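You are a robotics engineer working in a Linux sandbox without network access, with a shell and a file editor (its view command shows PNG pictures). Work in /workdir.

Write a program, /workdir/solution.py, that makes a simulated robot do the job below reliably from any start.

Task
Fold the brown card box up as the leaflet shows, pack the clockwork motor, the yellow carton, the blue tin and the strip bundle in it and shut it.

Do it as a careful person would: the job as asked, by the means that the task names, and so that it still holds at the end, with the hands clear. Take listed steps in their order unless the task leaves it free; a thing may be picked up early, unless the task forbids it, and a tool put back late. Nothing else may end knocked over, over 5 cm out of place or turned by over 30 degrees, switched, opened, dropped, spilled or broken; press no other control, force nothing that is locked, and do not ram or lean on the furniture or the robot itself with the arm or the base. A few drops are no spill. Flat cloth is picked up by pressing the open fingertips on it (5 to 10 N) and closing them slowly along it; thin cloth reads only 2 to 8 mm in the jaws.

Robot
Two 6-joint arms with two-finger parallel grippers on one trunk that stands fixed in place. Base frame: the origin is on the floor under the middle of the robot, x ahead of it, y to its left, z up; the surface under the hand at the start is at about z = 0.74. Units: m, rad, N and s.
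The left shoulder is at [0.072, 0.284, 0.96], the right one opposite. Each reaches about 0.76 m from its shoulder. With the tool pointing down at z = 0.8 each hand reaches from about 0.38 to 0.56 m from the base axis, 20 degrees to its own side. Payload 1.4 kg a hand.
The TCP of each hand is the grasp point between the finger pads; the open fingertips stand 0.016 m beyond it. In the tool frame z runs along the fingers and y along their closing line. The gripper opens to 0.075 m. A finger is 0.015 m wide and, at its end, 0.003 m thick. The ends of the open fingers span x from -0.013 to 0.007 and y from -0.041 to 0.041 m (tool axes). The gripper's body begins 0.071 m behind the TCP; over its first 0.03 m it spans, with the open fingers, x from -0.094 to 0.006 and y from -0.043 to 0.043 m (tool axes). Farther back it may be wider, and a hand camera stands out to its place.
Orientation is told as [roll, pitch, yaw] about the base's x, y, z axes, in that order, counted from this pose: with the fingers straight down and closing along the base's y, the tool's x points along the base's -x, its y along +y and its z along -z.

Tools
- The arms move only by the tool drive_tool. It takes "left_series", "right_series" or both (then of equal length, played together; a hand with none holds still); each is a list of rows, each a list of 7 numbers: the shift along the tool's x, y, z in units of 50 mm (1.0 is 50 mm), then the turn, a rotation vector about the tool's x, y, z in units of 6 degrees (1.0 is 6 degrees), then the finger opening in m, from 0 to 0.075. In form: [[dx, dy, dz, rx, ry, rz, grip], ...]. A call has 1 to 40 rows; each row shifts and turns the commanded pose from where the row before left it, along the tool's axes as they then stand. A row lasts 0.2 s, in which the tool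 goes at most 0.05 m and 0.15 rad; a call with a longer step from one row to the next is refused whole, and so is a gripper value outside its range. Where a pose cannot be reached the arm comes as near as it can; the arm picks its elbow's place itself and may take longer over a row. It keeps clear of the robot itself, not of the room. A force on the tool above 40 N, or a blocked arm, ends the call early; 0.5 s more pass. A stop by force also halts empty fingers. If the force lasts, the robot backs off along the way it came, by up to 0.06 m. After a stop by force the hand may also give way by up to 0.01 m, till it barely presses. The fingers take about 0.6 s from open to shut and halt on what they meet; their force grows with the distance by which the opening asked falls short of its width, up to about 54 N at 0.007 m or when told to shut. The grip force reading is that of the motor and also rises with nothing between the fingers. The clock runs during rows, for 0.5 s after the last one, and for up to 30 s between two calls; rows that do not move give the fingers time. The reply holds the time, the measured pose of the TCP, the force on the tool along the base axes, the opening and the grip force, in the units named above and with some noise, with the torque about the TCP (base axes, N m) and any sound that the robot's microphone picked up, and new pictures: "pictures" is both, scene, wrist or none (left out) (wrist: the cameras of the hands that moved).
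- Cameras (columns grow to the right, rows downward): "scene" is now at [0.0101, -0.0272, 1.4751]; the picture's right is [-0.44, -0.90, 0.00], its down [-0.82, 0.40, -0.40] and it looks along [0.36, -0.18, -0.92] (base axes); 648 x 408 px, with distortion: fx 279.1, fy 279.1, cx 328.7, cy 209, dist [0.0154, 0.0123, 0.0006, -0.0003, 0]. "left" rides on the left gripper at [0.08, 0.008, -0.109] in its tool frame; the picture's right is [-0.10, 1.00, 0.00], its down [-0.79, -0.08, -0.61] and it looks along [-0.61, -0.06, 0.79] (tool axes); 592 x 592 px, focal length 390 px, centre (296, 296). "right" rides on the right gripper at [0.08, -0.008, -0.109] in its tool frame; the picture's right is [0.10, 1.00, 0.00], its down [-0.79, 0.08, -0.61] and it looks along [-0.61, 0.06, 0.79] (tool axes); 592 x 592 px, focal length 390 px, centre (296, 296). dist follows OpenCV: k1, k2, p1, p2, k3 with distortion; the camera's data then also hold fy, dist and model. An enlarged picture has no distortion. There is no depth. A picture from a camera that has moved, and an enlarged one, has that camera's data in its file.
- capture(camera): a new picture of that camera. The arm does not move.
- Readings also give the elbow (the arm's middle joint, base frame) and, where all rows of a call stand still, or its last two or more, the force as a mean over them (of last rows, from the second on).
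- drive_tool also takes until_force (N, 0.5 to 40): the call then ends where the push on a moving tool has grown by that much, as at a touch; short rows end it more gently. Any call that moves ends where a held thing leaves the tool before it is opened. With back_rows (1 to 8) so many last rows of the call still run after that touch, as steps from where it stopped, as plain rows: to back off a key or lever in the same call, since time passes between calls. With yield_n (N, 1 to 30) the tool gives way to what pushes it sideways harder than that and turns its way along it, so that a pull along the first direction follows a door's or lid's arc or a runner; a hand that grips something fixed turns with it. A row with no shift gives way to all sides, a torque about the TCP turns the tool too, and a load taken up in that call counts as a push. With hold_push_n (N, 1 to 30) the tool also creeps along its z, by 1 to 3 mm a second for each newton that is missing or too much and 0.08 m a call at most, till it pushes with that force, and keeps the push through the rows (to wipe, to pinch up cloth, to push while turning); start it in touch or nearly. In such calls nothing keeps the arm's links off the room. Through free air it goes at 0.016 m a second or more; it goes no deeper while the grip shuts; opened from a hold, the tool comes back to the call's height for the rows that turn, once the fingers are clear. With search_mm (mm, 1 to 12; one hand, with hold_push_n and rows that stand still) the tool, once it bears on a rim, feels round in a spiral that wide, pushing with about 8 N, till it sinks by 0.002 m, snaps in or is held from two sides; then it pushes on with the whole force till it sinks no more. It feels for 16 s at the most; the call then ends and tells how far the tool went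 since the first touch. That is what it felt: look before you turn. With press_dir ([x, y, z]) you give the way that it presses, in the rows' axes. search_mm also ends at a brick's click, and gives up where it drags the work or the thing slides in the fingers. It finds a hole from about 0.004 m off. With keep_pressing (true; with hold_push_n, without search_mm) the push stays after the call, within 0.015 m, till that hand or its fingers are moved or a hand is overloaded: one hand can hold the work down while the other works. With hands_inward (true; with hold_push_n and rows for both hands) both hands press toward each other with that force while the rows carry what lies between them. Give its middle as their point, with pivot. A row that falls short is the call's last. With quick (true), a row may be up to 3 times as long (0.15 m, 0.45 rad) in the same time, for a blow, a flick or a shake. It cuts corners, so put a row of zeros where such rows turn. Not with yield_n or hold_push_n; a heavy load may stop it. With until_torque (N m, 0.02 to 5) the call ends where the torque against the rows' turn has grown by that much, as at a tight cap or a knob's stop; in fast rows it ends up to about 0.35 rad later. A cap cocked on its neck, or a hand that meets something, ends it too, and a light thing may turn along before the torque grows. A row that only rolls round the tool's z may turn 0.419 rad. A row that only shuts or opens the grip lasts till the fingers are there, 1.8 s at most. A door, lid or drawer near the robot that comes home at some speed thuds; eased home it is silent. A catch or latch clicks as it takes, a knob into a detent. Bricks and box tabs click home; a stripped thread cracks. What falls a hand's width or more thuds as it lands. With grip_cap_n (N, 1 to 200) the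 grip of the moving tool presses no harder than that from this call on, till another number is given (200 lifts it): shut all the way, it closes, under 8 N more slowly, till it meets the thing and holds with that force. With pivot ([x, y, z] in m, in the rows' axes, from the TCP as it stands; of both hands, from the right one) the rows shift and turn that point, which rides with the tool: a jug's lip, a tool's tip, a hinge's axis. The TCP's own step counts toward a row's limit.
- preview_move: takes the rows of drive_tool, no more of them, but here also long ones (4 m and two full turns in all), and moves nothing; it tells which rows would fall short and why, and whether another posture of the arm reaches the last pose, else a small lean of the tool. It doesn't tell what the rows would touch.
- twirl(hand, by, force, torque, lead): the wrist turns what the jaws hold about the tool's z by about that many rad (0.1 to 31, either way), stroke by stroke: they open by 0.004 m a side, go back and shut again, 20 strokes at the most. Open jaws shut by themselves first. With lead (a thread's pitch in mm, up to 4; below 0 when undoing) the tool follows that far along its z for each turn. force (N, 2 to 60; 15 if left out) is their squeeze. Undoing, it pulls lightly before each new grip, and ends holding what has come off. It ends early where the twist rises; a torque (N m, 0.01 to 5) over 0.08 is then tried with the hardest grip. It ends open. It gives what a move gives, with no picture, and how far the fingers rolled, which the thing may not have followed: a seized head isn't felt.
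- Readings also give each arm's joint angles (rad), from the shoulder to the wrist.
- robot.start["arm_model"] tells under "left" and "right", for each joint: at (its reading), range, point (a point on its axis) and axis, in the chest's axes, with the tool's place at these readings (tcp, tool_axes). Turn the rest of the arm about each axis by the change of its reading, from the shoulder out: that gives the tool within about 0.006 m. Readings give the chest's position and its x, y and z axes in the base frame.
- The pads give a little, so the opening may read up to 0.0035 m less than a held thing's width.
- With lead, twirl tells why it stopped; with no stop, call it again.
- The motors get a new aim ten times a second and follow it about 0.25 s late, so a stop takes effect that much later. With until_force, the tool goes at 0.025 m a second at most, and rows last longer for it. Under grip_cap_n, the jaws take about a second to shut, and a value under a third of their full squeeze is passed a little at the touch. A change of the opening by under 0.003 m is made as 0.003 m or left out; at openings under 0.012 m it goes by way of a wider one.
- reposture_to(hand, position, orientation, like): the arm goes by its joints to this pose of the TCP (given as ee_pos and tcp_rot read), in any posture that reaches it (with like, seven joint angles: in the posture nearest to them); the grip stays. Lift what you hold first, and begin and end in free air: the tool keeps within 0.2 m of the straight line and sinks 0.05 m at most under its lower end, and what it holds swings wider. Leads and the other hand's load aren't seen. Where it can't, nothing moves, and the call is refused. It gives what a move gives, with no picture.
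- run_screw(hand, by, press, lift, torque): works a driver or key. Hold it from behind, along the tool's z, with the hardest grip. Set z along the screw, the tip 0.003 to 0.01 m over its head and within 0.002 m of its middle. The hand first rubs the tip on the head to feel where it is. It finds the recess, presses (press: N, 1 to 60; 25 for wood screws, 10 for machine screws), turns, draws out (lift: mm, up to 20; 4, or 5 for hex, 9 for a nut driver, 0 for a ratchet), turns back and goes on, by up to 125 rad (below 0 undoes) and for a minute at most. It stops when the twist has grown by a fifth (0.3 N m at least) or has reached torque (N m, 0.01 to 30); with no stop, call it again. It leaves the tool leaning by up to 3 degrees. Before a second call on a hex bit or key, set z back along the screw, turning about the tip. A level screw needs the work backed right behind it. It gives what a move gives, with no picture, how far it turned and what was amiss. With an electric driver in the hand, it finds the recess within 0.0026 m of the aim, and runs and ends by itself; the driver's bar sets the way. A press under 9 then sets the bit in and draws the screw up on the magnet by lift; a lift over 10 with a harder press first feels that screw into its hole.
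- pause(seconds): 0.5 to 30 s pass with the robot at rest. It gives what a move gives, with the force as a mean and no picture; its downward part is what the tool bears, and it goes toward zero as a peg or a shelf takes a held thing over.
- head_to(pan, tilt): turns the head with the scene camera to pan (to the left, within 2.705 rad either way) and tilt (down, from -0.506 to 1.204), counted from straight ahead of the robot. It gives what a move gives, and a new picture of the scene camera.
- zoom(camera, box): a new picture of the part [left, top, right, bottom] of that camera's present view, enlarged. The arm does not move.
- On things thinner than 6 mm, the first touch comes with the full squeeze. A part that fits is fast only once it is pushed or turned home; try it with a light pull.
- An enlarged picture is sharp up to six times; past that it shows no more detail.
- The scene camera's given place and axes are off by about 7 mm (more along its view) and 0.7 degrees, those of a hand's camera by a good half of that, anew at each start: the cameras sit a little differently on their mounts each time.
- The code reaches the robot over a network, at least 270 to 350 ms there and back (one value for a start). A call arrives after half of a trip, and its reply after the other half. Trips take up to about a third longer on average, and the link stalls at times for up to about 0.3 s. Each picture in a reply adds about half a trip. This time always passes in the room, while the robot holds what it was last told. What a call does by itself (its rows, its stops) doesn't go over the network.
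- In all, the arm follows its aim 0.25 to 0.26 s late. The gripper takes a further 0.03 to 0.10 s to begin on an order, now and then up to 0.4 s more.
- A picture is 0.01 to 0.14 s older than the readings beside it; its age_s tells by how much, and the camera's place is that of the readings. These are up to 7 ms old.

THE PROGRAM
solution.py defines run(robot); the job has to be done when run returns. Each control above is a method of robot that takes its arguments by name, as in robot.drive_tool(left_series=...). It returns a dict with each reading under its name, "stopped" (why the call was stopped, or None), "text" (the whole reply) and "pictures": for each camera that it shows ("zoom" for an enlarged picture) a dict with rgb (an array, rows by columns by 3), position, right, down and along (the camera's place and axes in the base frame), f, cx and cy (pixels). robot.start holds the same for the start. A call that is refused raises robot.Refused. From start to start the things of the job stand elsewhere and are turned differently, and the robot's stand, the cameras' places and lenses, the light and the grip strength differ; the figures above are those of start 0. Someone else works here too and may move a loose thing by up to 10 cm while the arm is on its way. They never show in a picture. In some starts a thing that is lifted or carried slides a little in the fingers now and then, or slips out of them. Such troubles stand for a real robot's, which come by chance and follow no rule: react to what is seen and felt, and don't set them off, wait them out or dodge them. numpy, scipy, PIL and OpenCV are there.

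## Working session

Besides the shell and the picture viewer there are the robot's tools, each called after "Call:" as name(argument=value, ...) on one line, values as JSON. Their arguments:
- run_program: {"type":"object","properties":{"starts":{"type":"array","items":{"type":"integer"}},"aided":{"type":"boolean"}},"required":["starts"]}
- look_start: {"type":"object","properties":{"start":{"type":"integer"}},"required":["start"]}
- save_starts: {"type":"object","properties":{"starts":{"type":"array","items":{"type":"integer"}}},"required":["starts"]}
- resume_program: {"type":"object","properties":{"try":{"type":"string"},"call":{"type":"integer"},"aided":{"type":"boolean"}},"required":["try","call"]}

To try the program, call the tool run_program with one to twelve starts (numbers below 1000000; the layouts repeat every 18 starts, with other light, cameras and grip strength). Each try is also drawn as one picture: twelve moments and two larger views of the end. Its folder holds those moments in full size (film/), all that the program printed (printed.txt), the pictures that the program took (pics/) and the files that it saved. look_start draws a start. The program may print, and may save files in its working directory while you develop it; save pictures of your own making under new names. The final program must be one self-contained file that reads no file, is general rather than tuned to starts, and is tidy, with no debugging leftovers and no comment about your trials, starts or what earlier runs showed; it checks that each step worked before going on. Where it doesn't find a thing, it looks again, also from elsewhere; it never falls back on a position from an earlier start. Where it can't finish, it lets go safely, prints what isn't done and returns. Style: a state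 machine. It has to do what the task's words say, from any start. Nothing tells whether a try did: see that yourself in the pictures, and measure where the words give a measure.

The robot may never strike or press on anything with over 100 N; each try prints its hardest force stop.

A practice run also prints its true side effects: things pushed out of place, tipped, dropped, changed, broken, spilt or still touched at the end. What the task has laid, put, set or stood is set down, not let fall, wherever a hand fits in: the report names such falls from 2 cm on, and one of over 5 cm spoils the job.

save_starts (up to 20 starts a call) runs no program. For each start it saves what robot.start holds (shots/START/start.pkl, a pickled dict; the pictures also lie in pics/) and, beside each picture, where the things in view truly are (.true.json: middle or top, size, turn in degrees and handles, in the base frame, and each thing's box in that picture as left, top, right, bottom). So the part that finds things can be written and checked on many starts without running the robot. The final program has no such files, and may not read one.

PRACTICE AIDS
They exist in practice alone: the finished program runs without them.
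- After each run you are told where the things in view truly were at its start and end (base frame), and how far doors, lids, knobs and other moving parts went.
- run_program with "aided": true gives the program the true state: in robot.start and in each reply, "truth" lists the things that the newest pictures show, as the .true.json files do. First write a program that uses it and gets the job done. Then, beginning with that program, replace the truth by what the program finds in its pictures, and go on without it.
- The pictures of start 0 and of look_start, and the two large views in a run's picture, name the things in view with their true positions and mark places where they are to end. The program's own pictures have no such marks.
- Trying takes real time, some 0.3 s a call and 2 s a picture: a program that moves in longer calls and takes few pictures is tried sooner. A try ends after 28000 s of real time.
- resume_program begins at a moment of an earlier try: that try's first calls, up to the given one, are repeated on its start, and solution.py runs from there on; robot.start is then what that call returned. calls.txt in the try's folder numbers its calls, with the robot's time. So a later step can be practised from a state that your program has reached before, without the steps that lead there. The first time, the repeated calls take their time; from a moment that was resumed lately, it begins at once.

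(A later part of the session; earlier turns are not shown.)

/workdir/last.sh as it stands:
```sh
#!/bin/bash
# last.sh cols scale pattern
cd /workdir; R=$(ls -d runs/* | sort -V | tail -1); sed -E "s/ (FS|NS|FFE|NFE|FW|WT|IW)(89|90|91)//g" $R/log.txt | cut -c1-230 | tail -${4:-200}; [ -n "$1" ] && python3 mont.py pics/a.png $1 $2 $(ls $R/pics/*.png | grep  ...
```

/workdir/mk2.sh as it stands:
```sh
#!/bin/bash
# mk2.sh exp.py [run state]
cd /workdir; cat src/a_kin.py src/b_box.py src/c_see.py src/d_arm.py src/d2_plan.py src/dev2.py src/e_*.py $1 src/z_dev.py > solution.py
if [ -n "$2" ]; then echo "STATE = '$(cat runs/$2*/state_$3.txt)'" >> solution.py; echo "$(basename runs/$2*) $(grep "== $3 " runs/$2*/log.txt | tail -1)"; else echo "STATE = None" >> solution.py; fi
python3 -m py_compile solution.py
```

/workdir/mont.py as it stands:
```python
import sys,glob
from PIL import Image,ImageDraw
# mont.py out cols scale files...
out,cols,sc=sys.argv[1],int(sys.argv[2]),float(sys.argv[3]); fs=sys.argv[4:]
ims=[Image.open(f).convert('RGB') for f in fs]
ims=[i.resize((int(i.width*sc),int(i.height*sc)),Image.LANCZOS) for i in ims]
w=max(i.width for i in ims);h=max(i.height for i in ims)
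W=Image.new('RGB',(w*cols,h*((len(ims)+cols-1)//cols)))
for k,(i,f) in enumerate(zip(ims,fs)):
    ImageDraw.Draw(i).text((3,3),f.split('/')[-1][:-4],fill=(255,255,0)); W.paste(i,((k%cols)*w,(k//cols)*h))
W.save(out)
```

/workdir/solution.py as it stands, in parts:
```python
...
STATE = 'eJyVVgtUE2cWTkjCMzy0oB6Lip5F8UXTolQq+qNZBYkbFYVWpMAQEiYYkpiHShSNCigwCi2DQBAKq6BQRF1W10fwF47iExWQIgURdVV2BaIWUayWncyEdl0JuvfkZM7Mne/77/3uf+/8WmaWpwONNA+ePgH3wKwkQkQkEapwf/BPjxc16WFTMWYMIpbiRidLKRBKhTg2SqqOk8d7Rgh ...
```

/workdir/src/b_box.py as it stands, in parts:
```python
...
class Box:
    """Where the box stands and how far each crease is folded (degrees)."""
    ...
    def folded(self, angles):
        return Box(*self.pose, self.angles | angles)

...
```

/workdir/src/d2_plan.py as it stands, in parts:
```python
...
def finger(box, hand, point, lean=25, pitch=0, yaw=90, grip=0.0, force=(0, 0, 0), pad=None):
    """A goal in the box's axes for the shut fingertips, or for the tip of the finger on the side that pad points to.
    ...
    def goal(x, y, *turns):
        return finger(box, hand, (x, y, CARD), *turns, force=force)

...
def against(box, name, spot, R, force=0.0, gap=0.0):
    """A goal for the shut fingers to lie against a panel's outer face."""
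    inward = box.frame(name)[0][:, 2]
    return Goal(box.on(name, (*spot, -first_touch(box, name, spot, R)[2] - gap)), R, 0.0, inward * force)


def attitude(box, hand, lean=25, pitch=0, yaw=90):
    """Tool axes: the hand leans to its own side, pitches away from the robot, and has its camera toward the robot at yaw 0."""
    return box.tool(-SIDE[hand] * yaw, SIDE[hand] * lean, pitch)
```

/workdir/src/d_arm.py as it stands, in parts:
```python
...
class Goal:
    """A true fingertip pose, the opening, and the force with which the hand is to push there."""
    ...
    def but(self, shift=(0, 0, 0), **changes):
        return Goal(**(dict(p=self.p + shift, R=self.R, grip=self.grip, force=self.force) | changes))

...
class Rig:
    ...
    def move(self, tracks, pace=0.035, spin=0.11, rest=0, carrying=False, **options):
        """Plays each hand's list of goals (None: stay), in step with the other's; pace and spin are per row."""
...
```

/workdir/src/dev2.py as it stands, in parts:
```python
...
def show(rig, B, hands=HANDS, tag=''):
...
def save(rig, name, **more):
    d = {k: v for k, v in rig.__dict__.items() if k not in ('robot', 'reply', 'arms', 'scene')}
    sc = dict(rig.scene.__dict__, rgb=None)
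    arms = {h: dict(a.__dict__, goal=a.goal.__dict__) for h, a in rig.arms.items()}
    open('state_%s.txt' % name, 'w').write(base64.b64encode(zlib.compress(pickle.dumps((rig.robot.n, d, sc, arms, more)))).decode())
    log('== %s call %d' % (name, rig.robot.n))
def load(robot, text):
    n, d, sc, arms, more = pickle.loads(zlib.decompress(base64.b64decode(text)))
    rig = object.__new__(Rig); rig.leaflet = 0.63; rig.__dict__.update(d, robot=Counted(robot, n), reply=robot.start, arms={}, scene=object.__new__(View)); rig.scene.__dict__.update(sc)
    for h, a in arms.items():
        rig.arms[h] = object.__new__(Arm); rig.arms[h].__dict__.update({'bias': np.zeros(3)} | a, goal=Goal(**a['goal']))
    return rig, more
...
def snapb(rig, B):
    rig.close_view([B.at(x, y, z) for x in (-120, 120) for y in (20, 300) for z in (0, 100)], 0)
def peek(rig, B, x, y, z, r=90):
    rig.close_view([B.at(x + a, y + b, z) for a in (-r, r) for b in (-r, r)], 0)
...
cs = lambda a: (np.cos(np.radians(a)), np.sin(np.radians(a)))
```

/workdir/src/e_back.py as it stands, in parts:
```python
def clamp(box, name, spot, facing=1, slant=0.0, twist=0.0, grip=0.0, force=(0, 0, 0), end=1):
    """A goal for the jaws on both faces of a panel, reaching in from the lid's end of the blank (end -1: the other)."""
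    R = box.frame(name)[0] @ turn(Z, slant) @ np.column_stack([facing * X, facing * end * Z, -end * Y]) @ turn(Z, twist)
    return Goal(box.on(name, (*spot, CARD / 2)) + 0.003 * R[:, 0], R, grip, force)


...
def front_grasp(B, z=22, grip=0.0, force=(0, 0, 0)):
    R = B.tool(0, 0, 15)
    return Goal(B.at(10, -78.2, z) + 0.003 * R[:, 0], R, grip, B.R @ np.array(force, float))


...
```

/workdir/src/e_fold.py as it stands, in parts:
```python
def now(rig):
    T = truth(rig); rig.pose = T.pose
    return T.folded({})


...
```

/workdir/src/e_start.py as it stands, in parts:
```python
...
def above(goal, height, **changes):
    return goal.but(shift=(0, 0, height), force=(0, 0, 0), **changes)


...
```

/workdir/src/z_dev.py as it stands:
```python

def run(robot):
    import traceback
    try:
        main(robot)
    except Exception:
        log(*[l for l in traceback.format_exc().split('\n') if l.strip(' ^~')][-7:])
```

View /workdir/pics/a.png

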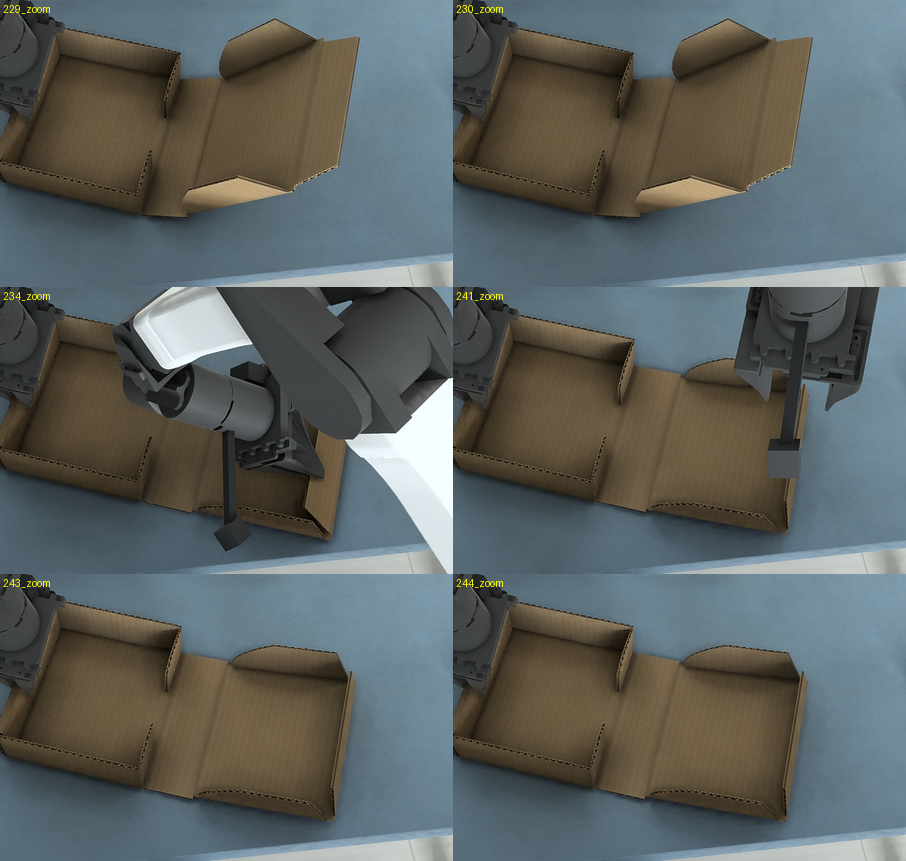

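```bash
cd /workdir && cat runs/055*/log.txt | sed -E "s/ (FS|NS|FFE|NFE|FW|WT|IW)(89|90|91)//g" | cut -c1-200 | head -20; ls runs/058_start5; tail -5 runs/058_start5/printed.txt; tail -20 runs/058_start5/calls.txt | cut -c1-150
```

```text
376 r[1 271 123]e[-2 3 -4]F[0 -0 1]o2.1 | 0 0 0 FBE92 NBE92 LID22
382 r[4 116 226]e[1 11 1]F[-0 -2 1]o2.1 | -0 1 -1/1 FBE92 NBE92 LID22 FL-14
387 r[3 134 202]e[-0 2 7]F[-1 -0 -2]o2.1 | 0 1 -0 FBE92 NBE92 LID58 FL2
390 l[13 -73 26]e[-1 4 5]F[0 -0 -18]o8.7 r[2 226 229]e[-1 -0 -3]F[0 0 1]o50.4 | 0 1 -0 FBE92 NBE92 LID28
== raise_back call 162
393 l[13 -74 26]e[-1 4 5]F[0 -0 -18]o8.7 r[132 487 240]e[-4 0 -0]F[0 0 -0]o50.4 | -0 -0 0 FBE92 NBE92 BW28 LID28
== away call 165
398 l[9 -74 25]e[-4 5 4]F[0 -0 -17]o8.7 r[-85 544 240]e[-4 -1 -0]F[0 0 -0]o50.4 | -1 4 -1 FBE92 NBE92 BW28 LID27
== place_tray call 167
   choose [-25, 30, 70] 15 26
406 r[109 195 120]e[-2 0 1]F[0 -2 -2]o59.4 | 0 0 -0 FBE92 NBE92 BW28 LID34
408 r[108 180 130]e[-1 2 -1]F[-0 -1 -1] | 0 0 -0 FBE92 NBE92 BW28 LID32
411 r[96 157 142]e[9 4 -3]F[-2 -1 -1] | 0 0 -0 FBE92 NBE92 BW28 LID38
419 r[95 166 135]e[29 17 -13]F[-6 -4 -4] | -9 -3 4 FBE92 NBE92 BW28 LID55 NWG10 FL-24
422 r[86 203 168]e[-0 1 -4]F[1 2 2]o40.5 | -10 -3 5 FBE92 NBE92 BW28 LID27 FL-10
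   choose [5, 0, 55] 20 9
428 r[-114 210 123]e[-3 14 3]F[0 -5 -4]o61.5 | -10 -3 5 FBE92 NBE92 BW28 LID42 FL-10
431 r[-112 213 127]e[-1 18 6]F[-0 -7 -6] | -10 -4 5 FBE92 NBE92 BW28 LID54 FL-10
434 r[-95 178 131]e[-1 1 -2]F[0 0 1] | -10 -4 5 FBE92 NBE92 BW28 LID24 FL-10
441 r[-68 187 125]e[-2 1 -2]F[1 0 1] | -10 -3 4 FBE92 NBE92 BW28 LID24 FL-10
calls.txt
film
film.png
log.txt
pics
printed.txt
solution.py
state_away.txt
state_fold_flap.txt
183 442.3 s drive_tool
184 445.8 s drive_tool
185 446.2 s zoom
186 449.8 s drive_tool
187 450.2 s zoom
188 450.7 s zoom
189 451.3 s zoom
190 454.7 s drive_tool
191 457.6 s drive_tool
192 462.1 s drive_tool
193 462.5 s zoom
194 464.5 s drive_tool
195 466.1 s drive_tool
196 467.3 s drive_tool
197 472.5 s drive_tool
198 476.1 s drive_tool
199 476.4 s zoom
200 479.2 s drive_tool
201 479.6 s zoom
202 480.1 s zoom
```

View /workdir/start0/pics/000_scene.png

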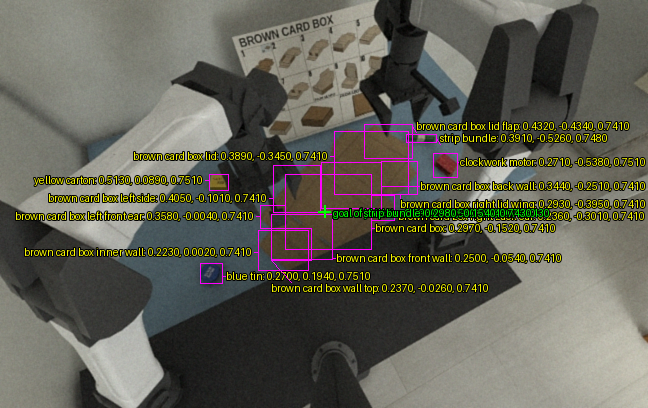

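```bash
cd /workdir && cat > e2.py <<'E'
def top_press(B, y=-77.5, z=58, force=10, lean=25):
    return finger(B, 'left', (0, y, z), lean, 12, 0, 0.0, (0, 0, -force))
def hold_top(rig, B):
    rig.move({'left': [front_grasp(B), front_grasp(B, 22, 0.03), front_grasp(B, 80, 0.03), top_press(B, z=75, force=0), top_press(B, z=62, force=0), top_press(B)]}, pace=0.025, rest=1); show(rig, B)
def lid_push(B, bw, lid, s, lean, f=0.0, x=0):
    F = B.folded({'back': bw, 'lid': lid})
    return against(F, 'lid', (x, 136.7 + s), attitude(B, 'right', lean, 12, 0), f)
def close_lid(rig, B):
    b0, l0 = B.angles['back'], B.angles['lid']
    P = lambda y, z, lean=50: finger(B, 'right', (0, y, z), lean, 12, 0)
    rig.move({'right': [P(335, 120), P(320, 8)]})
    rig.move({'right': [P(275, 8), lid_push(B, 20, 10, 115, 50)]}, pace=0.02); show(rig, B, ['right']); snapb(rig, B)
    for k in ((40, 10, 110, 50), (62, 10, 90, 50), (80, 10, 70, 45, 1), (90, 12, 60, 40, 2), (90, 30, 70, 35, 2), (90, 45, 80, 30, 2), (90, 60, 90, 25, 2), (90, 72, 95, 20, 2), (90, 80, 100, 20, 3)):
        rig.move({'right': [lid_push(B, *k)]}, pace=0.02); peek(rig, B, 0, 80, 70, 130); show(rig, B, ['right'])
    save(rig, 'ajar')
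    rig.move({'left': [top_press(B, force=0), top_press(B, -110, 90, 0), top_press(B, -200, 130, 0)]})
    for f in (3, 8, 15):
        rig.move({'right': [lid_push(B, 90, 90, 120, 15, f)]}, pace=0.01, rest=3); peek(rig, B, 0, 0, 50, 110); show(rig, B, ['right'])
    rig.move({'right': [lid_push(B, 90, 90, 120, 15), above(lid_push(B, 90, 90, 120, 15), 0.08), P(300, 200, 20)]}, rest=15); peek(rig, B, 0, 0, 50, 110); show(rig, B, ['right'])
def main(robot):
    rig, more = load(robot, STATE); snapb(rig, Box(*rig.pose))
    for step in (hold_top, close_lid):
        step(rig, now(rig)); snapb(rig, now(rig)); now(rig); save(rig, step.__name__)
E
./mk2.sh e2.py 058 away;  python3 dry.py
```

```text
058_start5 == away call 202
dry done 19
```

Call:
resume_program(try="058_start5", call=202, aided=true)

```text
start 5: the program ran to its end; ended at 528 s after 34 calls; force stops 0; side effects: none; picture: runs/059_start5/film.png
truly, at the start (base frame, m): brown card box middle [0.406, -0.016, 0.741], turned -170.0 degrees; brown card box inside top [0.406, -0.018, 0.743], turned -170.0 degrees; yellow carton middle [0.293, 0.322, 0.751], turned 83.0 degrees; blue tin middle [0.36, 0.245, 0.751], turned 101.0 degrees; strip bundle middle [0.418, -0.434, 0.748], turned 124.0 degrees; brown card box right back ear middle [0.307, -0.143, 0.741], turned to 0.0 degrees (shut 90.0, open 0.0); brown card box right front ear middle [0.27, 0.069, 0.741], turned to -0.0 degrees (shut 90.0, open 0.0); brown card box right lid wing middle [0.336, -0.248, 0.741], turned to 0.0 degrees (shut 90.0, open 0.0); brown card box right side middle [0.288, -0.037, 0.741], turned to 0.0 degrees (shut 90.0, open 0.0); brown card box back wall middle [0.425, -0.124, 0.741],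 turned to -0.0 degrees (shut 90.0, open 0.0); brown card box wall top middle [0.382, 0.122, 0.741], turned to -0.0 degrees (shut 90.0, open 0.0); brown card box inner wall middle [0.377, 0.152, 0.741], turned to -0.0 degrees (shut 90.0, open 0.0); brown card box front wall middle [0.387, 0.091, 0.741], turned to -0.0 degrees (shut 90.0, open 0.0); brown card box lid middle [0.442, -0.226, 0.741], turned to 0.0 degrees (shut 90.0, open 0.0); brown card box lid flap middle [0.459, -0.324, 0.741], turned to 0.0 degrees (shut 90.0, open 0.0); brown card box left back ear middle [0.542, -0.102, 0.741], turned to 0.0 degrees (shut 90.0, open 0.0)
truly, at the end (base frame, m): brown card box middle [0.455, 0.098, 0.741], turned 158.0 degrees; clockwork motor middle [0.646, -0.328, 0.751], turned 173.0 degrees; brown card box inside top [0.454, 0.096, 0.743], turned 158.0 degrees; yellow carton middle [0.293, 0.322, 0.751], turned 83.0 degrees; blue tin middle [0.36, 0.245, 0.751], turned 101.0 degrees; strip bundle middle [0.418, -0.434, 0.748], turned 124.0 degrees; brown card box wall top middle [0.484, 0.17, 0.797], turned to 89.4 degrees (shut 90.0, open 0.0); brown card box front wall middle [0.486, 0.174, 0.769], turned to 89.5 degrees (shut 90.0, open 0.0); brown card box inner wall middle [0.483, 0.167, 0.769], turned to 89.9 degrees (shut 90.0, open 0.0); brown card box right front ear middle [0.427, 0.194, 0.769], turned to 89.6 degrees (shut 90.0, open 0.0); brown card box right side middle [0.37, 0.133, 0.769], turned to 89.2 degrees (shut 90.0, open 0.0); brown card box left side middle [0.54, 0.063, 0.769], turned to 89.2 degrees (shut 90.0, open 0.0); brown card box lid flap middle [0.419, 0.011, 0.933], turned to 96.6 degrees (shut 90.0, open 0.0); brown card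 box right lid wing middle [0.336, 0.043, 0.863], turned to 84.9 degrees (shut 90.0, open 0.0); brown card box right back ear middle [0.368, 0.05, 0.769], turned to 91.5 degrees (shut 90.0, open 0.0); brown card box left lid wing middle [0.501, -0.025, 0.863], turned to 85.0 degrees (shut 90.0, open 0.0)
truly, parts that move: brown card box right back ear turns from 90 (shut) to 0 (open) degrees: 0 at the start, 0 to 91.7 on the way, 91.5 at the end; brown card box right front ear turns from 90 (shut) to 0 (open) degrees: -0 at the start, -0 to 89.8 on the way, 89.6 at the end; brown card box right lid wing turns from 90 (shut) to 0 (open) degrees: 0 at the start, 0 to 87.7 on the way, 84.9 at the end; brown card box right side turns from 90 (shut) to 0 (open) degrees: 0 at the start, 0 to 89.3 on the way, 89.2 at the end; brown card box back wall turns from 90 (shut) to 0 (open) degrees: -0 at the start, -0 to 90.5 on the way, 90.5 at the end; brown card box wall top turns from 90 (shut) to 0 (open) degrees: -0 at the start, -0 to 90.6 on the way, 89.4 at the end; brown card box inner wall turns from 90 (shut) to 0 (open) degrees: -0 at the start, -0 to 90 on the way, 89.9 at the end; brown card box front wall turns from 90 (shut) to 0 (open) degrees: -0 at the start, -0 to 90.3 on the way, 89.5 at the end
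```

```bash
cd /workdir && ./last.sh 4 0.45 zoom
```

```text
485 l[-2 -78 60]e[3 -1 1]F[-0 1 -10] r[-64 548 239]e[-1 -2 -1]F[0 0 1]o51.0 | 0 0 -0 FBE92 NBE92 BW3 LID6 FWG85 NWG85 FL98
== hold_top call 205
   !! body right 10 13 -0.003
491 r[-4 246 56]e[-4 3 -4]F[0 -0 1] | -0 -4 1 FBE92 NBE92 BW3 LID17 FWG85 NWG85 FL97
494 r[-1 200 114]e[-1 1 -3]F[-0 1 1] | -0 -4 1 FBE92 NBE92 BW3 LID24 FWG85 NWG85 FL97
496 r[-1 142 131]e[-1 3 -3]F[-0 -1 0] | -1 -4 1 FBE92 NBE92 BW43 LID34 FWG85 NWG85 FL97
498 r[-1 96 126]e[-1 1 -0]F[-0 -1 -0] | -1 -4 0 FBE92 NBE92 BW60 LID38 FWG85 NWG85 FL97
500 r[-2 69 120]e[-2 -3 4]F[0 -1 -1] | -1 -4 0 FBE92 NBE92 BW73 LID38 FWG85 NWG85 FL97
501 r[-2 49 118]e[-2 -0 -1]F[0 -1 -1] | -1 -4 0 FBE92 NBE92 BW83 LID38 FWG85 NWG85 FL97
503 r[-1 32 111]e[-1 4 -4]F[0 -2 -1] | -1 -4 0 FBE92 NBE92 BW90 LID41 FWG85 NWG85 FL97
505 r[-1 18 97]e[-1 13 -7]F[0 -3 -2] | -1 -4 0 FBE92 NBE92 BW90 LID57 FWG87 NWG87 FL97
507 r[-1 6 82]e[-1 14 -7]F[0 -2 -2] | -1 -4 0 FBE92 NBE92 BW90 LID72 FWG88 NWG88 FL97
508 r[-0 6 82]e[-0 22 5]F[-1 -5 -8] | -1 -4 0 FBE92 NBE92 BW90 LID72 FWG88 NWG88 FL97
== ajar call 226
513 r[-6 -39 83]e[-6 -0 23]F[-1 -3 -9] | -5 -48 0 FBE92 NBE92 BW90 LID72 FWG88 NWG88 FL97
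516 r[-6 -40 84]e[-6 -1 24]F[-1 -3 -14] | -5 -48 0 FBE92 NBE92 BW90 LID72 FWG88 NWG88 FL97
519 r[-6 -41 86]e[-6 -3 25]F[-1 -2 -22] | -5 -48 0 FBE92 NBE92 BW90 LID72 FWG88 NWG88 FL97
526 r[-11 299 201]e[-6 -1 0]F[1 -0 0] | -2 -68 -1 FBE92 NBE92 BW90 LID72 FWG85 NWG85 FL97
== close_lid call 236
```

View /workdir/pics/a.png

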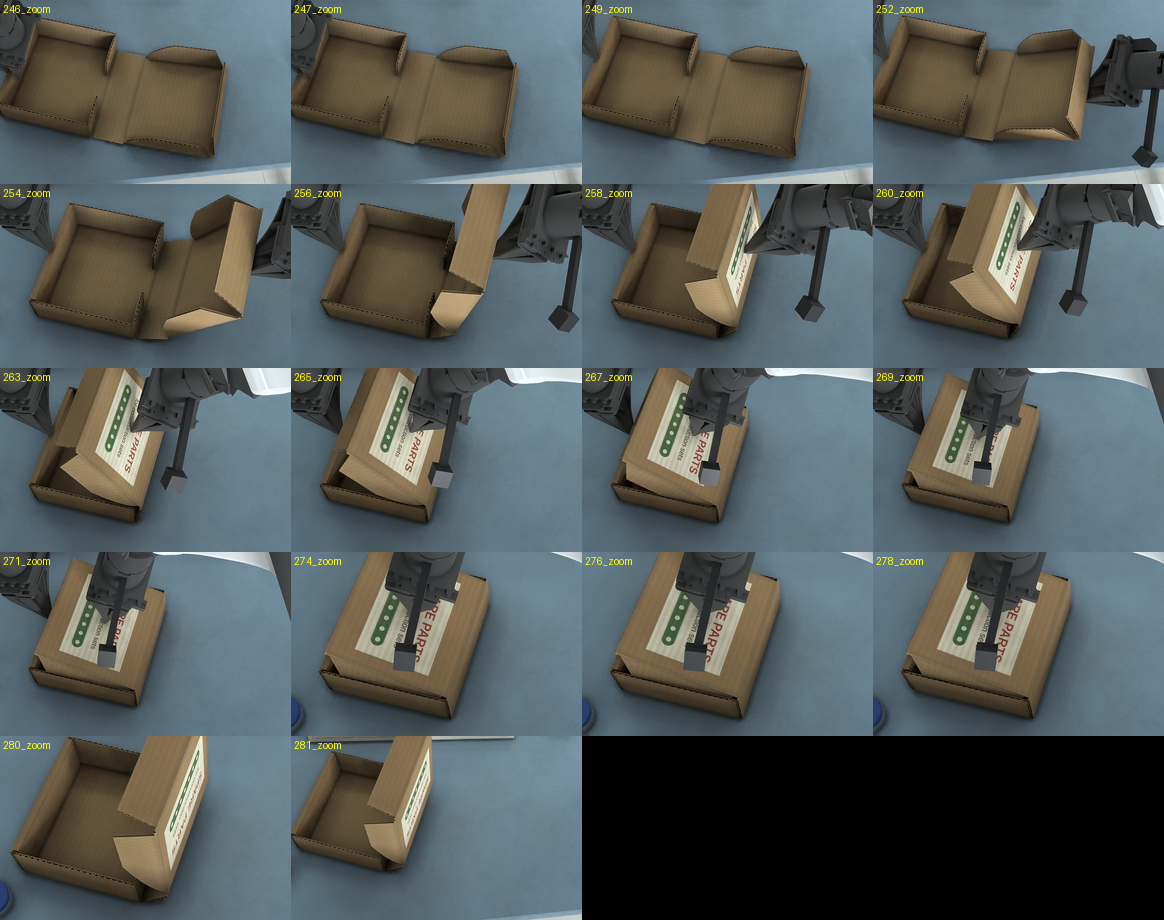

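```bash
cd /workdir && cat > e2.py <<'E'
def tuck(rig, B):
    R = rig.arms['right']; hold = Goal(R.p, R.goal.R, 0.0, (0, 0, -3))
    L = lambda y, z, f=0, lean=40: finger(B, 'left', (0, y, z), lean, 12, 0, 0.0, (0, f, 0))
    rig.move({'right': [hold]}, pace=0.01, rest=1); show(rig, B)
    rig.move({'left': [L(-78, 60, 0, 25), L(-92, 75)]}, pace=0.02); show(rig, B)
    for k in ((-78, 73), (-72, 73, 1), (-68, 73, 2)):
        rig.move({'left': [L(*k)]}, pace=0.01, rest=1); peek(rig, B, 0, -20, 70, 100); show(rig, B)
    rig.move({'right': [hold.but(shift=B.R @ [0, -0.002, -0.008])]}, pace=0.01, rest=1); show(rig, B)
    rig.move({'left': [L(-90, 80), L(-200, 130)]}); show(rig, B)
    for f in (3, 8, 15, 25):
        rig.move({'right': [finger(B, 'right', (0, 0, 58), 20, 12, 0, 0.0, (0, 0, -f))]}, pace=0.01, rest=3); peek(rig, B, 0, 0, 50, 110); show(rig, B, ['right'])
    rig.move({'right': [finger(B, 'right', (0, 0, z), 20, 12, 0) for z in (60, 150)] + [finger(B, 'right', (0, 300, 200), 20, 12, 0)]}, rest=15); peek(rig, B, 0, 0, 50, 110); show(rig, B, ['right'])
def main(robot):
    rig, more = load(robot, STATE); snapb(rig, Box(*rig.pose))
    for step in (tuck,):
        step(rig, now(rig)); snapb(rig, now(rig)); now(rig); save(rig, step.__name__)
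E
./mk2.sh e2.py 059 ajar;  python3 dry.py
```

```text
059_start5 == ajar call 226
   !! ik left 4 5 [-0.06  1.17  0.54  1.61  0.86 -0.49] -0.08 -> 0 l[-6 -199 131]e[-1 1 -0]F[0 -0 0] r[0 
dry done 15
```

Call:
resume_program(try="059_start5", call=226, aided=true)

```text
start 5: the program ran to its end; ended at 523 s after 11 calls; force stops 0; side effects: spares box lid is still touched; picture: runs/060_start5/film.png
truly, at the start (base frame, m): brown card box middle [0.406, -0.016, 0.741], turned -170.0 degrees; brown card box inside top [0.406, -0.018, 0.743], turned -170.0 degrees; yellow carton middle [0.293, 0.322, 0.751], turned 83.0 degrees; blue tin middle [0.36, 0.245, 0.751], turned 101.0 degrees; strip bundle middle [0.418, -0.434, 0.748], turned 124.0 degrees; brown card box right back ear middle [0.307, -0.143, 0.741], turned to 0.0 degrees (shut 90.0, open 0.0); brown card box right front ear middle [0.27, 0.069, 0.741], turned to -0.0 degrees (shut 90.0, open 0.0); brown card box right lid wing middle [0.336, -0.248, 0.741], turned to 0.0 degrees (shut 90.0, open 0.0); brown card box right side middle [0.288, -0.037, 0.741], turned to 0.0 degrees (shut 90.0, open 0.0); brown card box back wall middle [0.425, -0.124, 0.741], turned to -0.0 degrees (shut 90.0, open 0.0); brown card box wall top middle [0.382, 0.122, 0.741], turned to -0.0 degrees (shut 90.0, open 0.0); brown card box inner wall middle [0.377, 0.152, 0.741], turned to -0.0 degrees (shut 90.0, open 0.0); brown card box front wall middle [0.387, 0.091, 0.741], turned to -0.0 degrees (shut 90.0, open 0.0); brown card box lid middle [0.442, -0.226, 0.741], turned to 0.0 degrees (shut 90.0, open 0.0); brown card box lid flap middle [0.459, -0.324, 0.741], turned to 0.0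 degrees (shut 90.0, open 0.0); brown card box left back ear middle [0.542, -0.102, 0.741], turned to 0.0 degrees (shut 90.0, open 0.0)
truly, at the end (base frame, m): brown card box middle [0.431, 0.038, 0.741], turned 160.0 degrees; clockwork motor middle [0.646, -0.328, 0.751], turned 173.0 degrees; brown card box inside top [0.43, 0.037, 0.743], turned 160.0 degrees; yellow carton middle [0.293, 0.322, 0.751], turned 83.0 degrees; blue tin middle [0.36, 0.245, 0.751], turned 101.0 degrees; brown card box lid middle [0.428, 0.032, 0.815], turned to 76.3 degrees (shut 90.0, open 0.0); brown card box lid flap middle [0.455, 0.103, 0.81], turned to 97.4 degrees (shut 90.0, open 0.0); brown card box back wall middle [0.402, -0.038, 0.769], turned to 89.8 degrees (shut 90.0, open 0.0); brown card box right lid wing middle [0.349, 0.07, 0.795], turned to 87.8 degrees (shut 90.0, open 0.0); brown card box wall top middle [0.458, 0.112, 0.797], turned to 89.3 degrees (shut 90.0, open 0.0); brown card box right back ear middle [0.345, -0.012, 0.769], turned to 91.6 degrees (shut 90.0, open 0.0); brown card box left back ear middle [0.463, -0.056, 0.769], turned to 92.0 degrees (shut 90.0, open 0.0); brown card box inner wall middle [0.457, 0.108, 0.769], turned to 89.9 degrees (shut 90.0, open 0.0); brown card box right side middle [0.345, 0.07, 0.769], turned to 89.2 degrees (shut 90.0, open 0.0); brown card box left side middle [0.517, 0.006, 0.769], turned to 89.2 degrees (shut 90.0, open 0.0); brown card box front wall middle [0.459, 0.115, 0.769], turned to 89.5 degrees (shut 90.0, open 0.0)
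truly, parts that move: brown card box right back ear turns from 90 (shut) to 0 (open) degrees: 0 at the start, 0 to 91.7 on the way, 91.6 at the end; brown card box right front ear turns from 90 (shut) to 0 (open) degrees: -0 at the start, -0 to 89.8 on the way, 89.6 at the end; brown card box right lid wing turns from 90 (shut) to 0 (open) degrees: 0 at the start, 0 to 87.8 on the way, 87.8 at the end; brown card box right side turns from 90 (shut) to 0 (open) degrees: 0 at the start, 0 to 89.3 on the way, 89.2 at the end; brown card box back wall turns from 90 (shut) to 0 (open) degrees: -0 at the start, -0 to 90.5 on the way, 89.8 at the end; brown card box wall top turns from 90 (shut) to 0 (open) degrees: -0 at the start, -0 to 90.6 on the way, 89.3 at the end; brown card box inner wall turns from 90 (shut) to 0 (open) degrees: -0 at the start, -0 to 90 on the way, 89.9 at the end; brown card box front wall turns from 90 (shut) to 0 (open) degrees: -0 at the start, -0 to 90.3 on the way, 89.5 at the end
```

```bash
cd /workdir && ./last.sh 5 0.35 zoom
```

```text
511 l[-1 -76 60]e[3 -3 1]F[-0 1 -11] r[-3 10 83]e[-3 -0 1]F[0 -0 -3] | 0 0 0 FBE92 NBE92 BW90 LID72 FWG88 NWG88 FL97
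513 l[-5 -92 76]e[-0 0 -0]F[0 -0 0] r[-2 10 83]e[-3 -0 1]F[0 -0 -3] | 0 0 0 FBE92 NBE92 BW90 LID72 FWG88 NWG88 FL97
514 l[-3 -79 70]e[2 -1 -4]F[-0 -0 1] r[-2 10 83]e[-3 -0 1]F[0 -0 -3] | 0 0 0 FBE92 NBE92 BW90 LID72 FWG88 NWG88 FL97
516 l[-3 -70 73]e[2 2 -1]F[-0 0 0] r[-2 10 83]e[-3 -0 1]F[0 -0 -3] | 0 0 0 FBE92 NBE92 BW90 LID72 FWG88 NWG88 FL97
518 l[-3 -64 72]e[2 4 -2]F[0 1 1] r[-2 10 82]e[-2 0 0]F[0 -0 -3] | 1 1 0 FBE92 NBE92 BW90 LID73 FWG88 NWG88 FL108
520 l[-3 -64 72]e[2 4 -2]F[0 1 1] r[-2 10 79]e[-2 2 5]F[-0 -2 -5] | 1 1 0 FBE92 NBE92 BW90 LID76 FWG88 NWG88 FL110
   !! ik left 4 5 [-0.07  1.21  0.45  1.66  0.86 -0.5 ] -0.13
CUT out of reach ['left hand out of reach, approached as far as the arm can: row 5 (row 5: joint 4 at its end (1 is at the shoulder); short by 0.011 m and 0.0 rad)']
  File "solution.py", line 1170, in main     step(rig, now(rig)); snapb(rig, now(rig)); now(rig); save(rig, step.__name__)   File "solution.py", line 1163, in tuck     rig.move({'left': [L(-90, 80), L(-200, 130)]}); show(rig, B)  
```

View /workdir/pics/a.png

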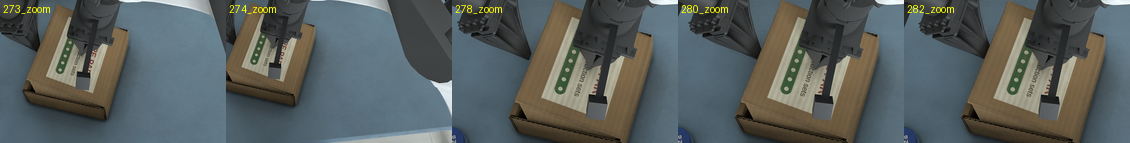

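```bash
cd /workdir && sed -i 's/L(-200, 130)/L(-180, 130, 0, 20)/' e2.py && ./mk2.sh e2.py 059 ajar;  python3 dry.py
```

```text
059_start5 == ajar call 226
dry done 14
```

Call:
resume_program(try="059_start5", call=226, aided=true)

```text
start 5: the program ran to its end; ended at 542 s after 22 calls; force stops 0; side effects: none; picture: runs/061_start5/film.png
truly, at the start (base frame, m): brown card box middle [0.406, -0.016, 0.741], turned -170.0 degrees; brown card box inside top [0.406, -0.018, 0.743], turned -170.0 degrees; yellow carton middle [0.293, 0.322, 0.751], turned 83.0 degrees; blue tin middle [0.36, 0.245, 0.751], turned 101.0 degrees; strip bundle middle [0.418, -0.434, 0.748], turned 124.0 degrees; brown card box right back ear middle [0.307, -0.143, 0.741], turned to 0.0 degrees (shut 90.0, open 0.0); brown card box right front ear middle [0.27, 0.069, 0.741], turned to -0.0 degrees (shut 90.0, open 0.0); brown card box right lid wing middle [0.336, -0.248, 0.741], turned to 0.0 degrees (shut 90.0, open 0.0); brown card box right side middle [0.288, -0.037, 0.741], turned to 0.0 degrees (shut 90.0, open 0.0); brown card box back wall middle [0.425, -0.124, 0.741], turned to -0.0 degrees (shut 90.0, open 0.0); brown card box wall top middle [0.382, 0.122, 0.741], turned to -0.0 degrees (shut 90.0, open 0.0); brown card box inner wall middle [0.377, 0.152, 0.741], turned to -0.0 degrees (shut 90.0, open 0.0); brown card box front wall middle [0.387, 0.091, 0.741], turned to -0.0 degrees (shut 90.0, open 0.0); brown card box lid middle [0.442, -0.226, 0.741], turned to 0.0 degrees (shut 90.0, open 0.0); brown card box lid flap middle [0.459, -0.324, 0.741], turned to 0.0 degrees (shut 90.0, open 0.0); brown card box left back ear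 middle [0.542, -0.102, 0.741], turned to 0.0 degrees (shut 90.0, open 0.0)
truly, at the end (base frame, m): brown card box middle [0.433, 0.041, 0.741], turned 160.0 degrees; clockwork motor middle [0.646, -0.328, 0.751], turned 173.0 degrees; yellow carton middle [0.293, 0.322, 0.751], turned 83.0 degrees; blue tin middle [0.36, 0.245, 0.751], turned 101.0 degrees; strip bundle middle [0.418, -0.434, 0.748], turned 124.0 degrees; brown card box wall top middle [0.46, 0.115, 0.797], turned to 89.3 degrees (shut 90.0, open 0.0); brown card box lid flap middle [0.449, 0.085, 0.866], turned to 97.1 degrees (shut 90.0, open 0.0); brown card box front wall middle [0.462, 0.118, 0.769], turned to 89.5 degrees (shut 90.0, open 0.0); brown card box inner wall middle [0.459, 0.111, 0.769], turned to 89.9 degrees (shut 90.0, open 0.0); brown card box lid middle [0.424, 0.017, 0.841], turned to 61.0 degrees (shut 90.0, open 0.0); brown card box right lid wing middle [0.347, 0.062, 0.826], turned to 87.8 degrees (shut 90.0, open 0.0); brown card box left lid wing middle [0.512, 0.0, 0.826], turned to 87.8 degrees (shut 90.0, open 0.0); brown card box right side middle [0.347, 0.073, 0.769], turned to 89.6 degrees (shut 90.0, open 0.0); brown card box back wall middle [0.403, -0.038, 0.769], turned to 83.0 degrees (shut 90.0, open 0.0); brown card box right back ear middle [0.347, -0.011, 0.769], turned to 89.2 degrees (shut 90.0, open 0.0); leaflet middle [0.721, -0.022, 0.873], turned -95.0 degrees
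truly, parts that move: brown card box right back ear turns from 90 (shut) to 0 (open) degrees: 0 at the start, 0 to 92.3 on the way, 89.2 at the end; brown card box right front ear turns from 90 (shut) to 0 (open) degrees: -0 at the start, -0 to 89.6 on the way, 89.6 at the end; brown card box right lid wing turns from 90 (shut) to 0 (open) degrees: 0 at the start, 0 to 88.1 on the way, 87.8 at the end; brown card box right side turns from 90 (shut) to 0 (open) degrees: 0 at the start, 0 to 89.6 on the way, 89.6 at the end; brown card box back wall turns from 90 (shut) to 0 (open) degrees: -0 at the start, -0 to 90.5 on the way, 83 at the end; brown card box wall top turns from 90 (shut) to 0 (open) degrees: -0 at the start, -0 to 89.4 on the way, 89.3 at the end; brown card box inner wall turns from 90 (shut) to 0 (open) degrees: -0 at the start, -0 to 89.9 on the way, 89.9 at the end; brown card box front wall turns from 90 (shut) to 0 (open) degrees: -0 at the start, -0 to 89.9 on the way, 89.5 at the end
```

```bash
cd /workdir && ./last.sh 5 0.35 zoom 14
```

```text
511 l[-2 -76 60]e[3 -3 1]F[-0 1 -11] r[-3 10 83]e[-3 -0 1]F[0 -0 -3] | 0 0 0 FBE92 NBE92 BW90 LID72 FWG88 NWG88 FL97
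513 l[-5 -92 76]e[0 -0 0]F[-0 0 0] r[-3 10 83]e[-3 -0 1]F[0 -0 -3] | 0 -0 -0 FBE92 NBE92 BW90 LID72 FWG88 NWG88 FL97
515 l[-3 -80 69]e[2 -2 -5]F[-0 -0 1] r[-3 10 83]e[-3 -0 1]F[0 -0 -3] | 0 -0 -0 FBE92 NBE92 BW90 LID72 FWG88 NWG88 FL97
517 l[-4 -70 72]e[1 2 -2]F[0 0 1] r[-3 10 83]e[-3 -0 1]F[0 -0 -3] | 0 -0 -0 FBE92 NBE92 BW90 LID72 FWG88 NWG88 FL97
518 l[-3 -64 71]e[2 4 -3]F[0 1 1] r[-3 10 82]e[-3 0 0]F[0 -0 -3] | 0 0 0 FBE92 NBE92 BW90 LID73 FWG88 NWG88 FL110
520 l[-3 -64 71]e[2 4 -4]F[0 1 1] r[-2 9 78]e[-2 2 4]F[-0 -1 -5] | 0 0 0 FBE92 NBE92 BW89 LID78 FWG88 NWG88 FL111
522 l[-3 -178 126]e[2 2 -5]F[0 -0 1] r[-2 9 77]e[-2 2 3]F[0 -1 -4] | 0 0 0 FBE92 NBE92 BW89 LID78 FWG88 NWG88 FL97
524 r[-3 5 58]e[2 5 -1]F[-0 -1 -4] | -1 -1 -0 FBE92 NBE92 BW90 LID92 FWG88 NWG88 FL97
527 r[-3 3 58]e[2 3 -1]F[-0 -1 -9] | -1 -1 -0 FBE92 NBE92 BW90 LID92 FWG88 NWG88 FL97
530 r[-3 2 59]e[2 2 0]F[-0 -0 -16] | -1 -1 -0 FBE92 NBE92 BW90 LID92 FWG88 NWG88 FL97
533 r[-2 3 55]e[3 3 -4]F[-0 2 -25] | -1 -1 -0 FBE92 NBE92 BW90 LID92 FWG88 NWG88 FL98
541 r[-6 300 200]e[-1 -0 -1]F[0 0 1] | -1 -3 -0 FBE92 NBE89 BW83 LID61 FWG88 NWG88 FL97
== tuck call 248
```

View /workdir/pics/a.png

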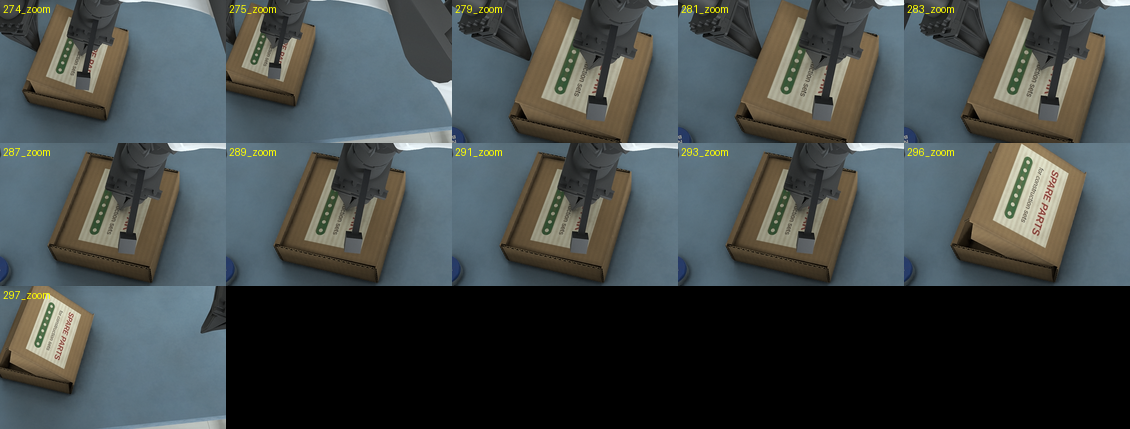

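```bash
cd /workdir
cat > e2.py <<'E'
END = 135
def flap2(rig, B):
    b0, l0, f0 = (B.angles[k] for k in ('back', 'lid', 'flap'))
    def chain(bw, lid, fl, g=0.0, depth=18):
        return clamp(B.folded({'back': bw, 'lid': lid, 'flap': fl}), 'flap', (20, 336 - depth), slant=-15, grip=g)
    rig.move({'right': [chain(b0, l0, f0, 0.06, -25)]})
    rig.move({'right': [chain(b0, l0, f0, 0.06), chain(b0, l0, f0)]}, pace=0.02, rest=2); show(rig, B, ['right'])
    rig.move({'right': [chain(*k) for k in ((20, 20, 30), (14, 12, 65), (8, 5, 100), (2, 0, END))]}, pace=0.02, rest=18); show(rig, B, ['right'])
    rig.move({'right': [chain(4, 4, 100), chain(8, 8, 80), chain(8, 8, 78, 0.05), chain(8, 8, 78, 0.05, -40), finger(B, 'right', (0, 335, 120), 50, 12, 0)]}, pace=0.02); snapb(rig, B); show(rig, B, ['right'])
def horn(B, lean=22, g=0.018, dz=0, dy=0, force=(0, 0, 0)):
    c, s = cs(lean)
    return finger(B, 'left', (0, -73.4 + 10 * s + dy, 58 - 10 * c + dz), lean, 12, 0, g, force, Y)
def hold_top(rig, B):
    rig.move({'left': [front_grasp(B), front_grasp(B, 22, 0.04), front_grasp(B, 45, 0.04), horn(B, g=0.04, dy=4), horn(B), horn(B, g=0.013, force=(0, 0, -3))]}, pace=0.025, rest=1); show(rig, B)
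def lid_push(B, bw, lid, s, lean, f=0.0, x=0):
    F = B.folded({'back': bw, 'lid': lid})
    return against(F, 'lid', (x, 136.7 + s), attitude(B, 'right', lean, 12, 0), f)
def close_lid(rig, B):
    P = lambda y, z, lean=50: finger(B, 'right', (0, y, z), lean, 12, 0)
    rig.move({'right': [P(335, 120), P(320, 8)]})
    rig.move({'right': [P(275, 8), lid_push(B, 20, 10, 115, 50)] + [lid_push(B, *k) for k in ((40, 10, 110, 50), (62, 10, 90, 50), (80, 10, 70, 45, 1), (90, 12, 60, 40, 1.5), (90, 30, 70, 35, 1.5))]}, pace=0.02); peek(rig, B, 0, 0, 70, 110); show(rig, B)
    save(rig, 'up')
    for k in ((90, 48, 80, 30, 1), (90, 60, 90, 25, 1), (90, 70, 95, 20, 1.5), (90, 78, 100, 20, 2)):
        rig.move({'right': [lid_push(B, *k)]}, pace=0.015); peek(rig, B, 0, 0, 70, 110); show(rig, B)
    save(rig, 'ajar')
    R = rig.arms['right']; hold = Goal(R.p, R.goal.R, 0.0, (0, 0, -2))
    rig.move({'right': [hold], 'left': [horn(B, g=0.018)]}, pace=0.01)
    rig.move({'left': [horn(B, g=0.022, dz=20, dy=-8), horn(B, g=0.022, dz=60, dy=-80)]}, pace=0.015); show(rig, B)
    for f in (4, 15):
        rig.move({'right': [finger(B, 'right', (0, -15, 58), 20, 12, 0, 0.0, (0, 0, -f))]}, pace=0.01, rest=10); peek(rig, B, 0, 0, 50, 110); show(rig, B, ['right'])
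    rig.move({'right': [finger(B, 'right', (0, -15, z), 20, 12, 0) for z in (60, 150)] + [finger(B, 'right', (0, 300, 200), 20, 12, 0)]}); peek(rig, B, 0, 0, 50, 110); show(rig, B, ['right'])
    rig.robot.pause(seconds=20); peek(rig, B, 0, 0, 50, 110); show(rig, B, ['right'])
def main(robot):
    rig, more = load(robot, STATE); snapb(rig, Box(*rig.pose))
    for step in (flap2, hold_top, close_lid):
        step(rig, now(rig)); now(rig); save(rig, step.__name__)
E
./mk2.sh e2.py 056 away; ANG="{'lid':27,'back':25}" python3 dry.py
```

```text
056_start5 == away call 188
dry done 20
```

Call:
resume_program(try="056_start5", call=188, aided=true)

```text
start 5: the program ran to its end; ended at 530 s after 28 calls; force stops 0; side effects: none; picture: runs/062_start5/film.png
truly, at the start (base frame, m): brown card box middle [0.406, -0.016, 0.741], turned -170.0 degrees; brown card box inside top [0.406, -0.018, 0.743], turned -170.0 degrees; yellow carton middle [0.293, 0.322, 0.751], turned 83.0 degrees; blue tin middle [0.36, 0.245, 0.751], turned 101.0 degrees; strip bundle middle [0.418, -0.434, 0.748], turned 124.0 degrees; brown card box right back ear middle [0.307, -0.143, 0.741], turned to 0.0 degrees (shut 90.0, open 0.0); brown card box right front ear middle [0.27, 0.069, 0.741], turned to -0.0 degrees (shut 90.0, open 0.0); brown card box right lid wing middle [0.336, -0.248, 0.741], turned to 0.0 degrees (shut 90.0, open 0.0); brown card box right side middle [0.288, -0.037, 0.741], turned to 0.0 degrees (shut 90.0, open 0.0); brown card box back wall middle [0.425, -0.124, 0.741], turned to -0.0 degrees (shut 90.0, open 0.0); brown card box wall top middle [0.382, 0.122, 0.741], turned to -0.0 degrees (shut 90.0, open 0.0); brown card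 box inner wall middle [0.377, 0.152, 0.741], turned to -0.0 degrees (shut 90.0, open 0.0); brown card box front wall middle [0.387, 0.091, 0.741], turned to -0.0 degrees (shut 90.0, open 0.0); brown card box lid middle [0.442, -0.226, 0.741], turned to 0.0 degrees (shut 90.0, open 0.0); brown card box lid flap middle [0.459, -0.324, 0.741], turned to 0.0 degrees (shut 90.0, open 0.0); brown card box left back ear middle [0.542, -0.102, 0.741], turned to 0.0 degrees (shut 90.0, open 0.0)
truly, at the end (base frame, m): brown card box middle [0.447, 0.071, 0.741], turned 158.0 degrees; clockwork motor middle [0.646, -0.328, 0.751], turned 173.0 degrees; brown card box inside top [0.446, 0.069, 0.743], turned 158.0 degrees; yellow carton middle [0.293, 0.322, 0.751], turned 83.0 degrees; blue tin middle [0.36, 0.245, 0.751], turned 101.0 degrees; strip bundle middle [0.418, -0.434, 0.748], turned 124.0 degrees; brown card box wall top middle [0.477, 0.143, 0.797], turned to 89.5 degrees (shut 90.0, open 0.0); brown card box front wall middle [0.478, 0.146, 0.769], turned to 89.5 degrees (shut 90.0, open 0.0); brown card box inner wall middle [0.475, 0.14, 0.769], turned to 89.8 degrees (shut 90.0, open 0.0); brown card box right front ear middle [0.419, 0.167, 0.769], turned to 89.6 degrees (shut 90.0, open 0.0); brown card box right side middle [0.362, 0.105, 0.769], turned to 89.2 degrees (shut 90.0, open 0.0); brown card box left side middle [0.532, 0.036, 0.769], turned to 89.2 degrees (shut 90.0, open 0.0); brown card box lid flap middle [0.423, 0.013, 0.947], turned to 38.2 degrees (shut 90.0, open 0.0); brown card box right lid wing middle [0.335, 0.033, 0.857], turned to 85.0 degrees (shut 90.0, open 0.0); brown card box left lid wing middle [0.5, -0.034, 0.857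], turned to 85.0 degrees (shut 90.0, open 0.0); brown card box lid middle [0.409, -0.02, 0.859], turned to 52.6 degrees (shut 90.0, open 0.0)
truly, parts that move: brown card box right back ear turns from 90 (shut) to 0 (open) degrees: 0 at the start, 0 to 91.7 on the way, 91.6 at the end; brown card box right front ear turns from 90 (shut) to 0 (open) degrees: -0 at the start, -0 to 89.6 on the way, 89.6 at the end; brown card box right lid wing turns from 90 (shut) to 0 (open) degrees: 0 at the start, 0 to 88 on the way, 85 at the end; brown card box right side turns from 90 (shut) to 0 (open) degrees: 0 at the start, 0 to 89.3 on the way, 89.2 at the end; brown card box back wall turns from 90 (shut) to 0 (open) degrees: -0 at the start, -0 to 90.5 on the way, 90.5 at the end; brown card box wall top turns from 90 (shut) to 0 (open) degrees: -0 at the start, -0 to 90.6 on the way, 89.5 at the end; brown card box inner wall turns from 90 (shut) to 0 (open) degrees: -0 at the start, -0 to 90 on the way, 89.8 at the end; brown card box front wall turns from 90 (shut) to 0 (open) degrees: -0 at the start, -0 to 89.6 on the way, 89.5 at the end
```

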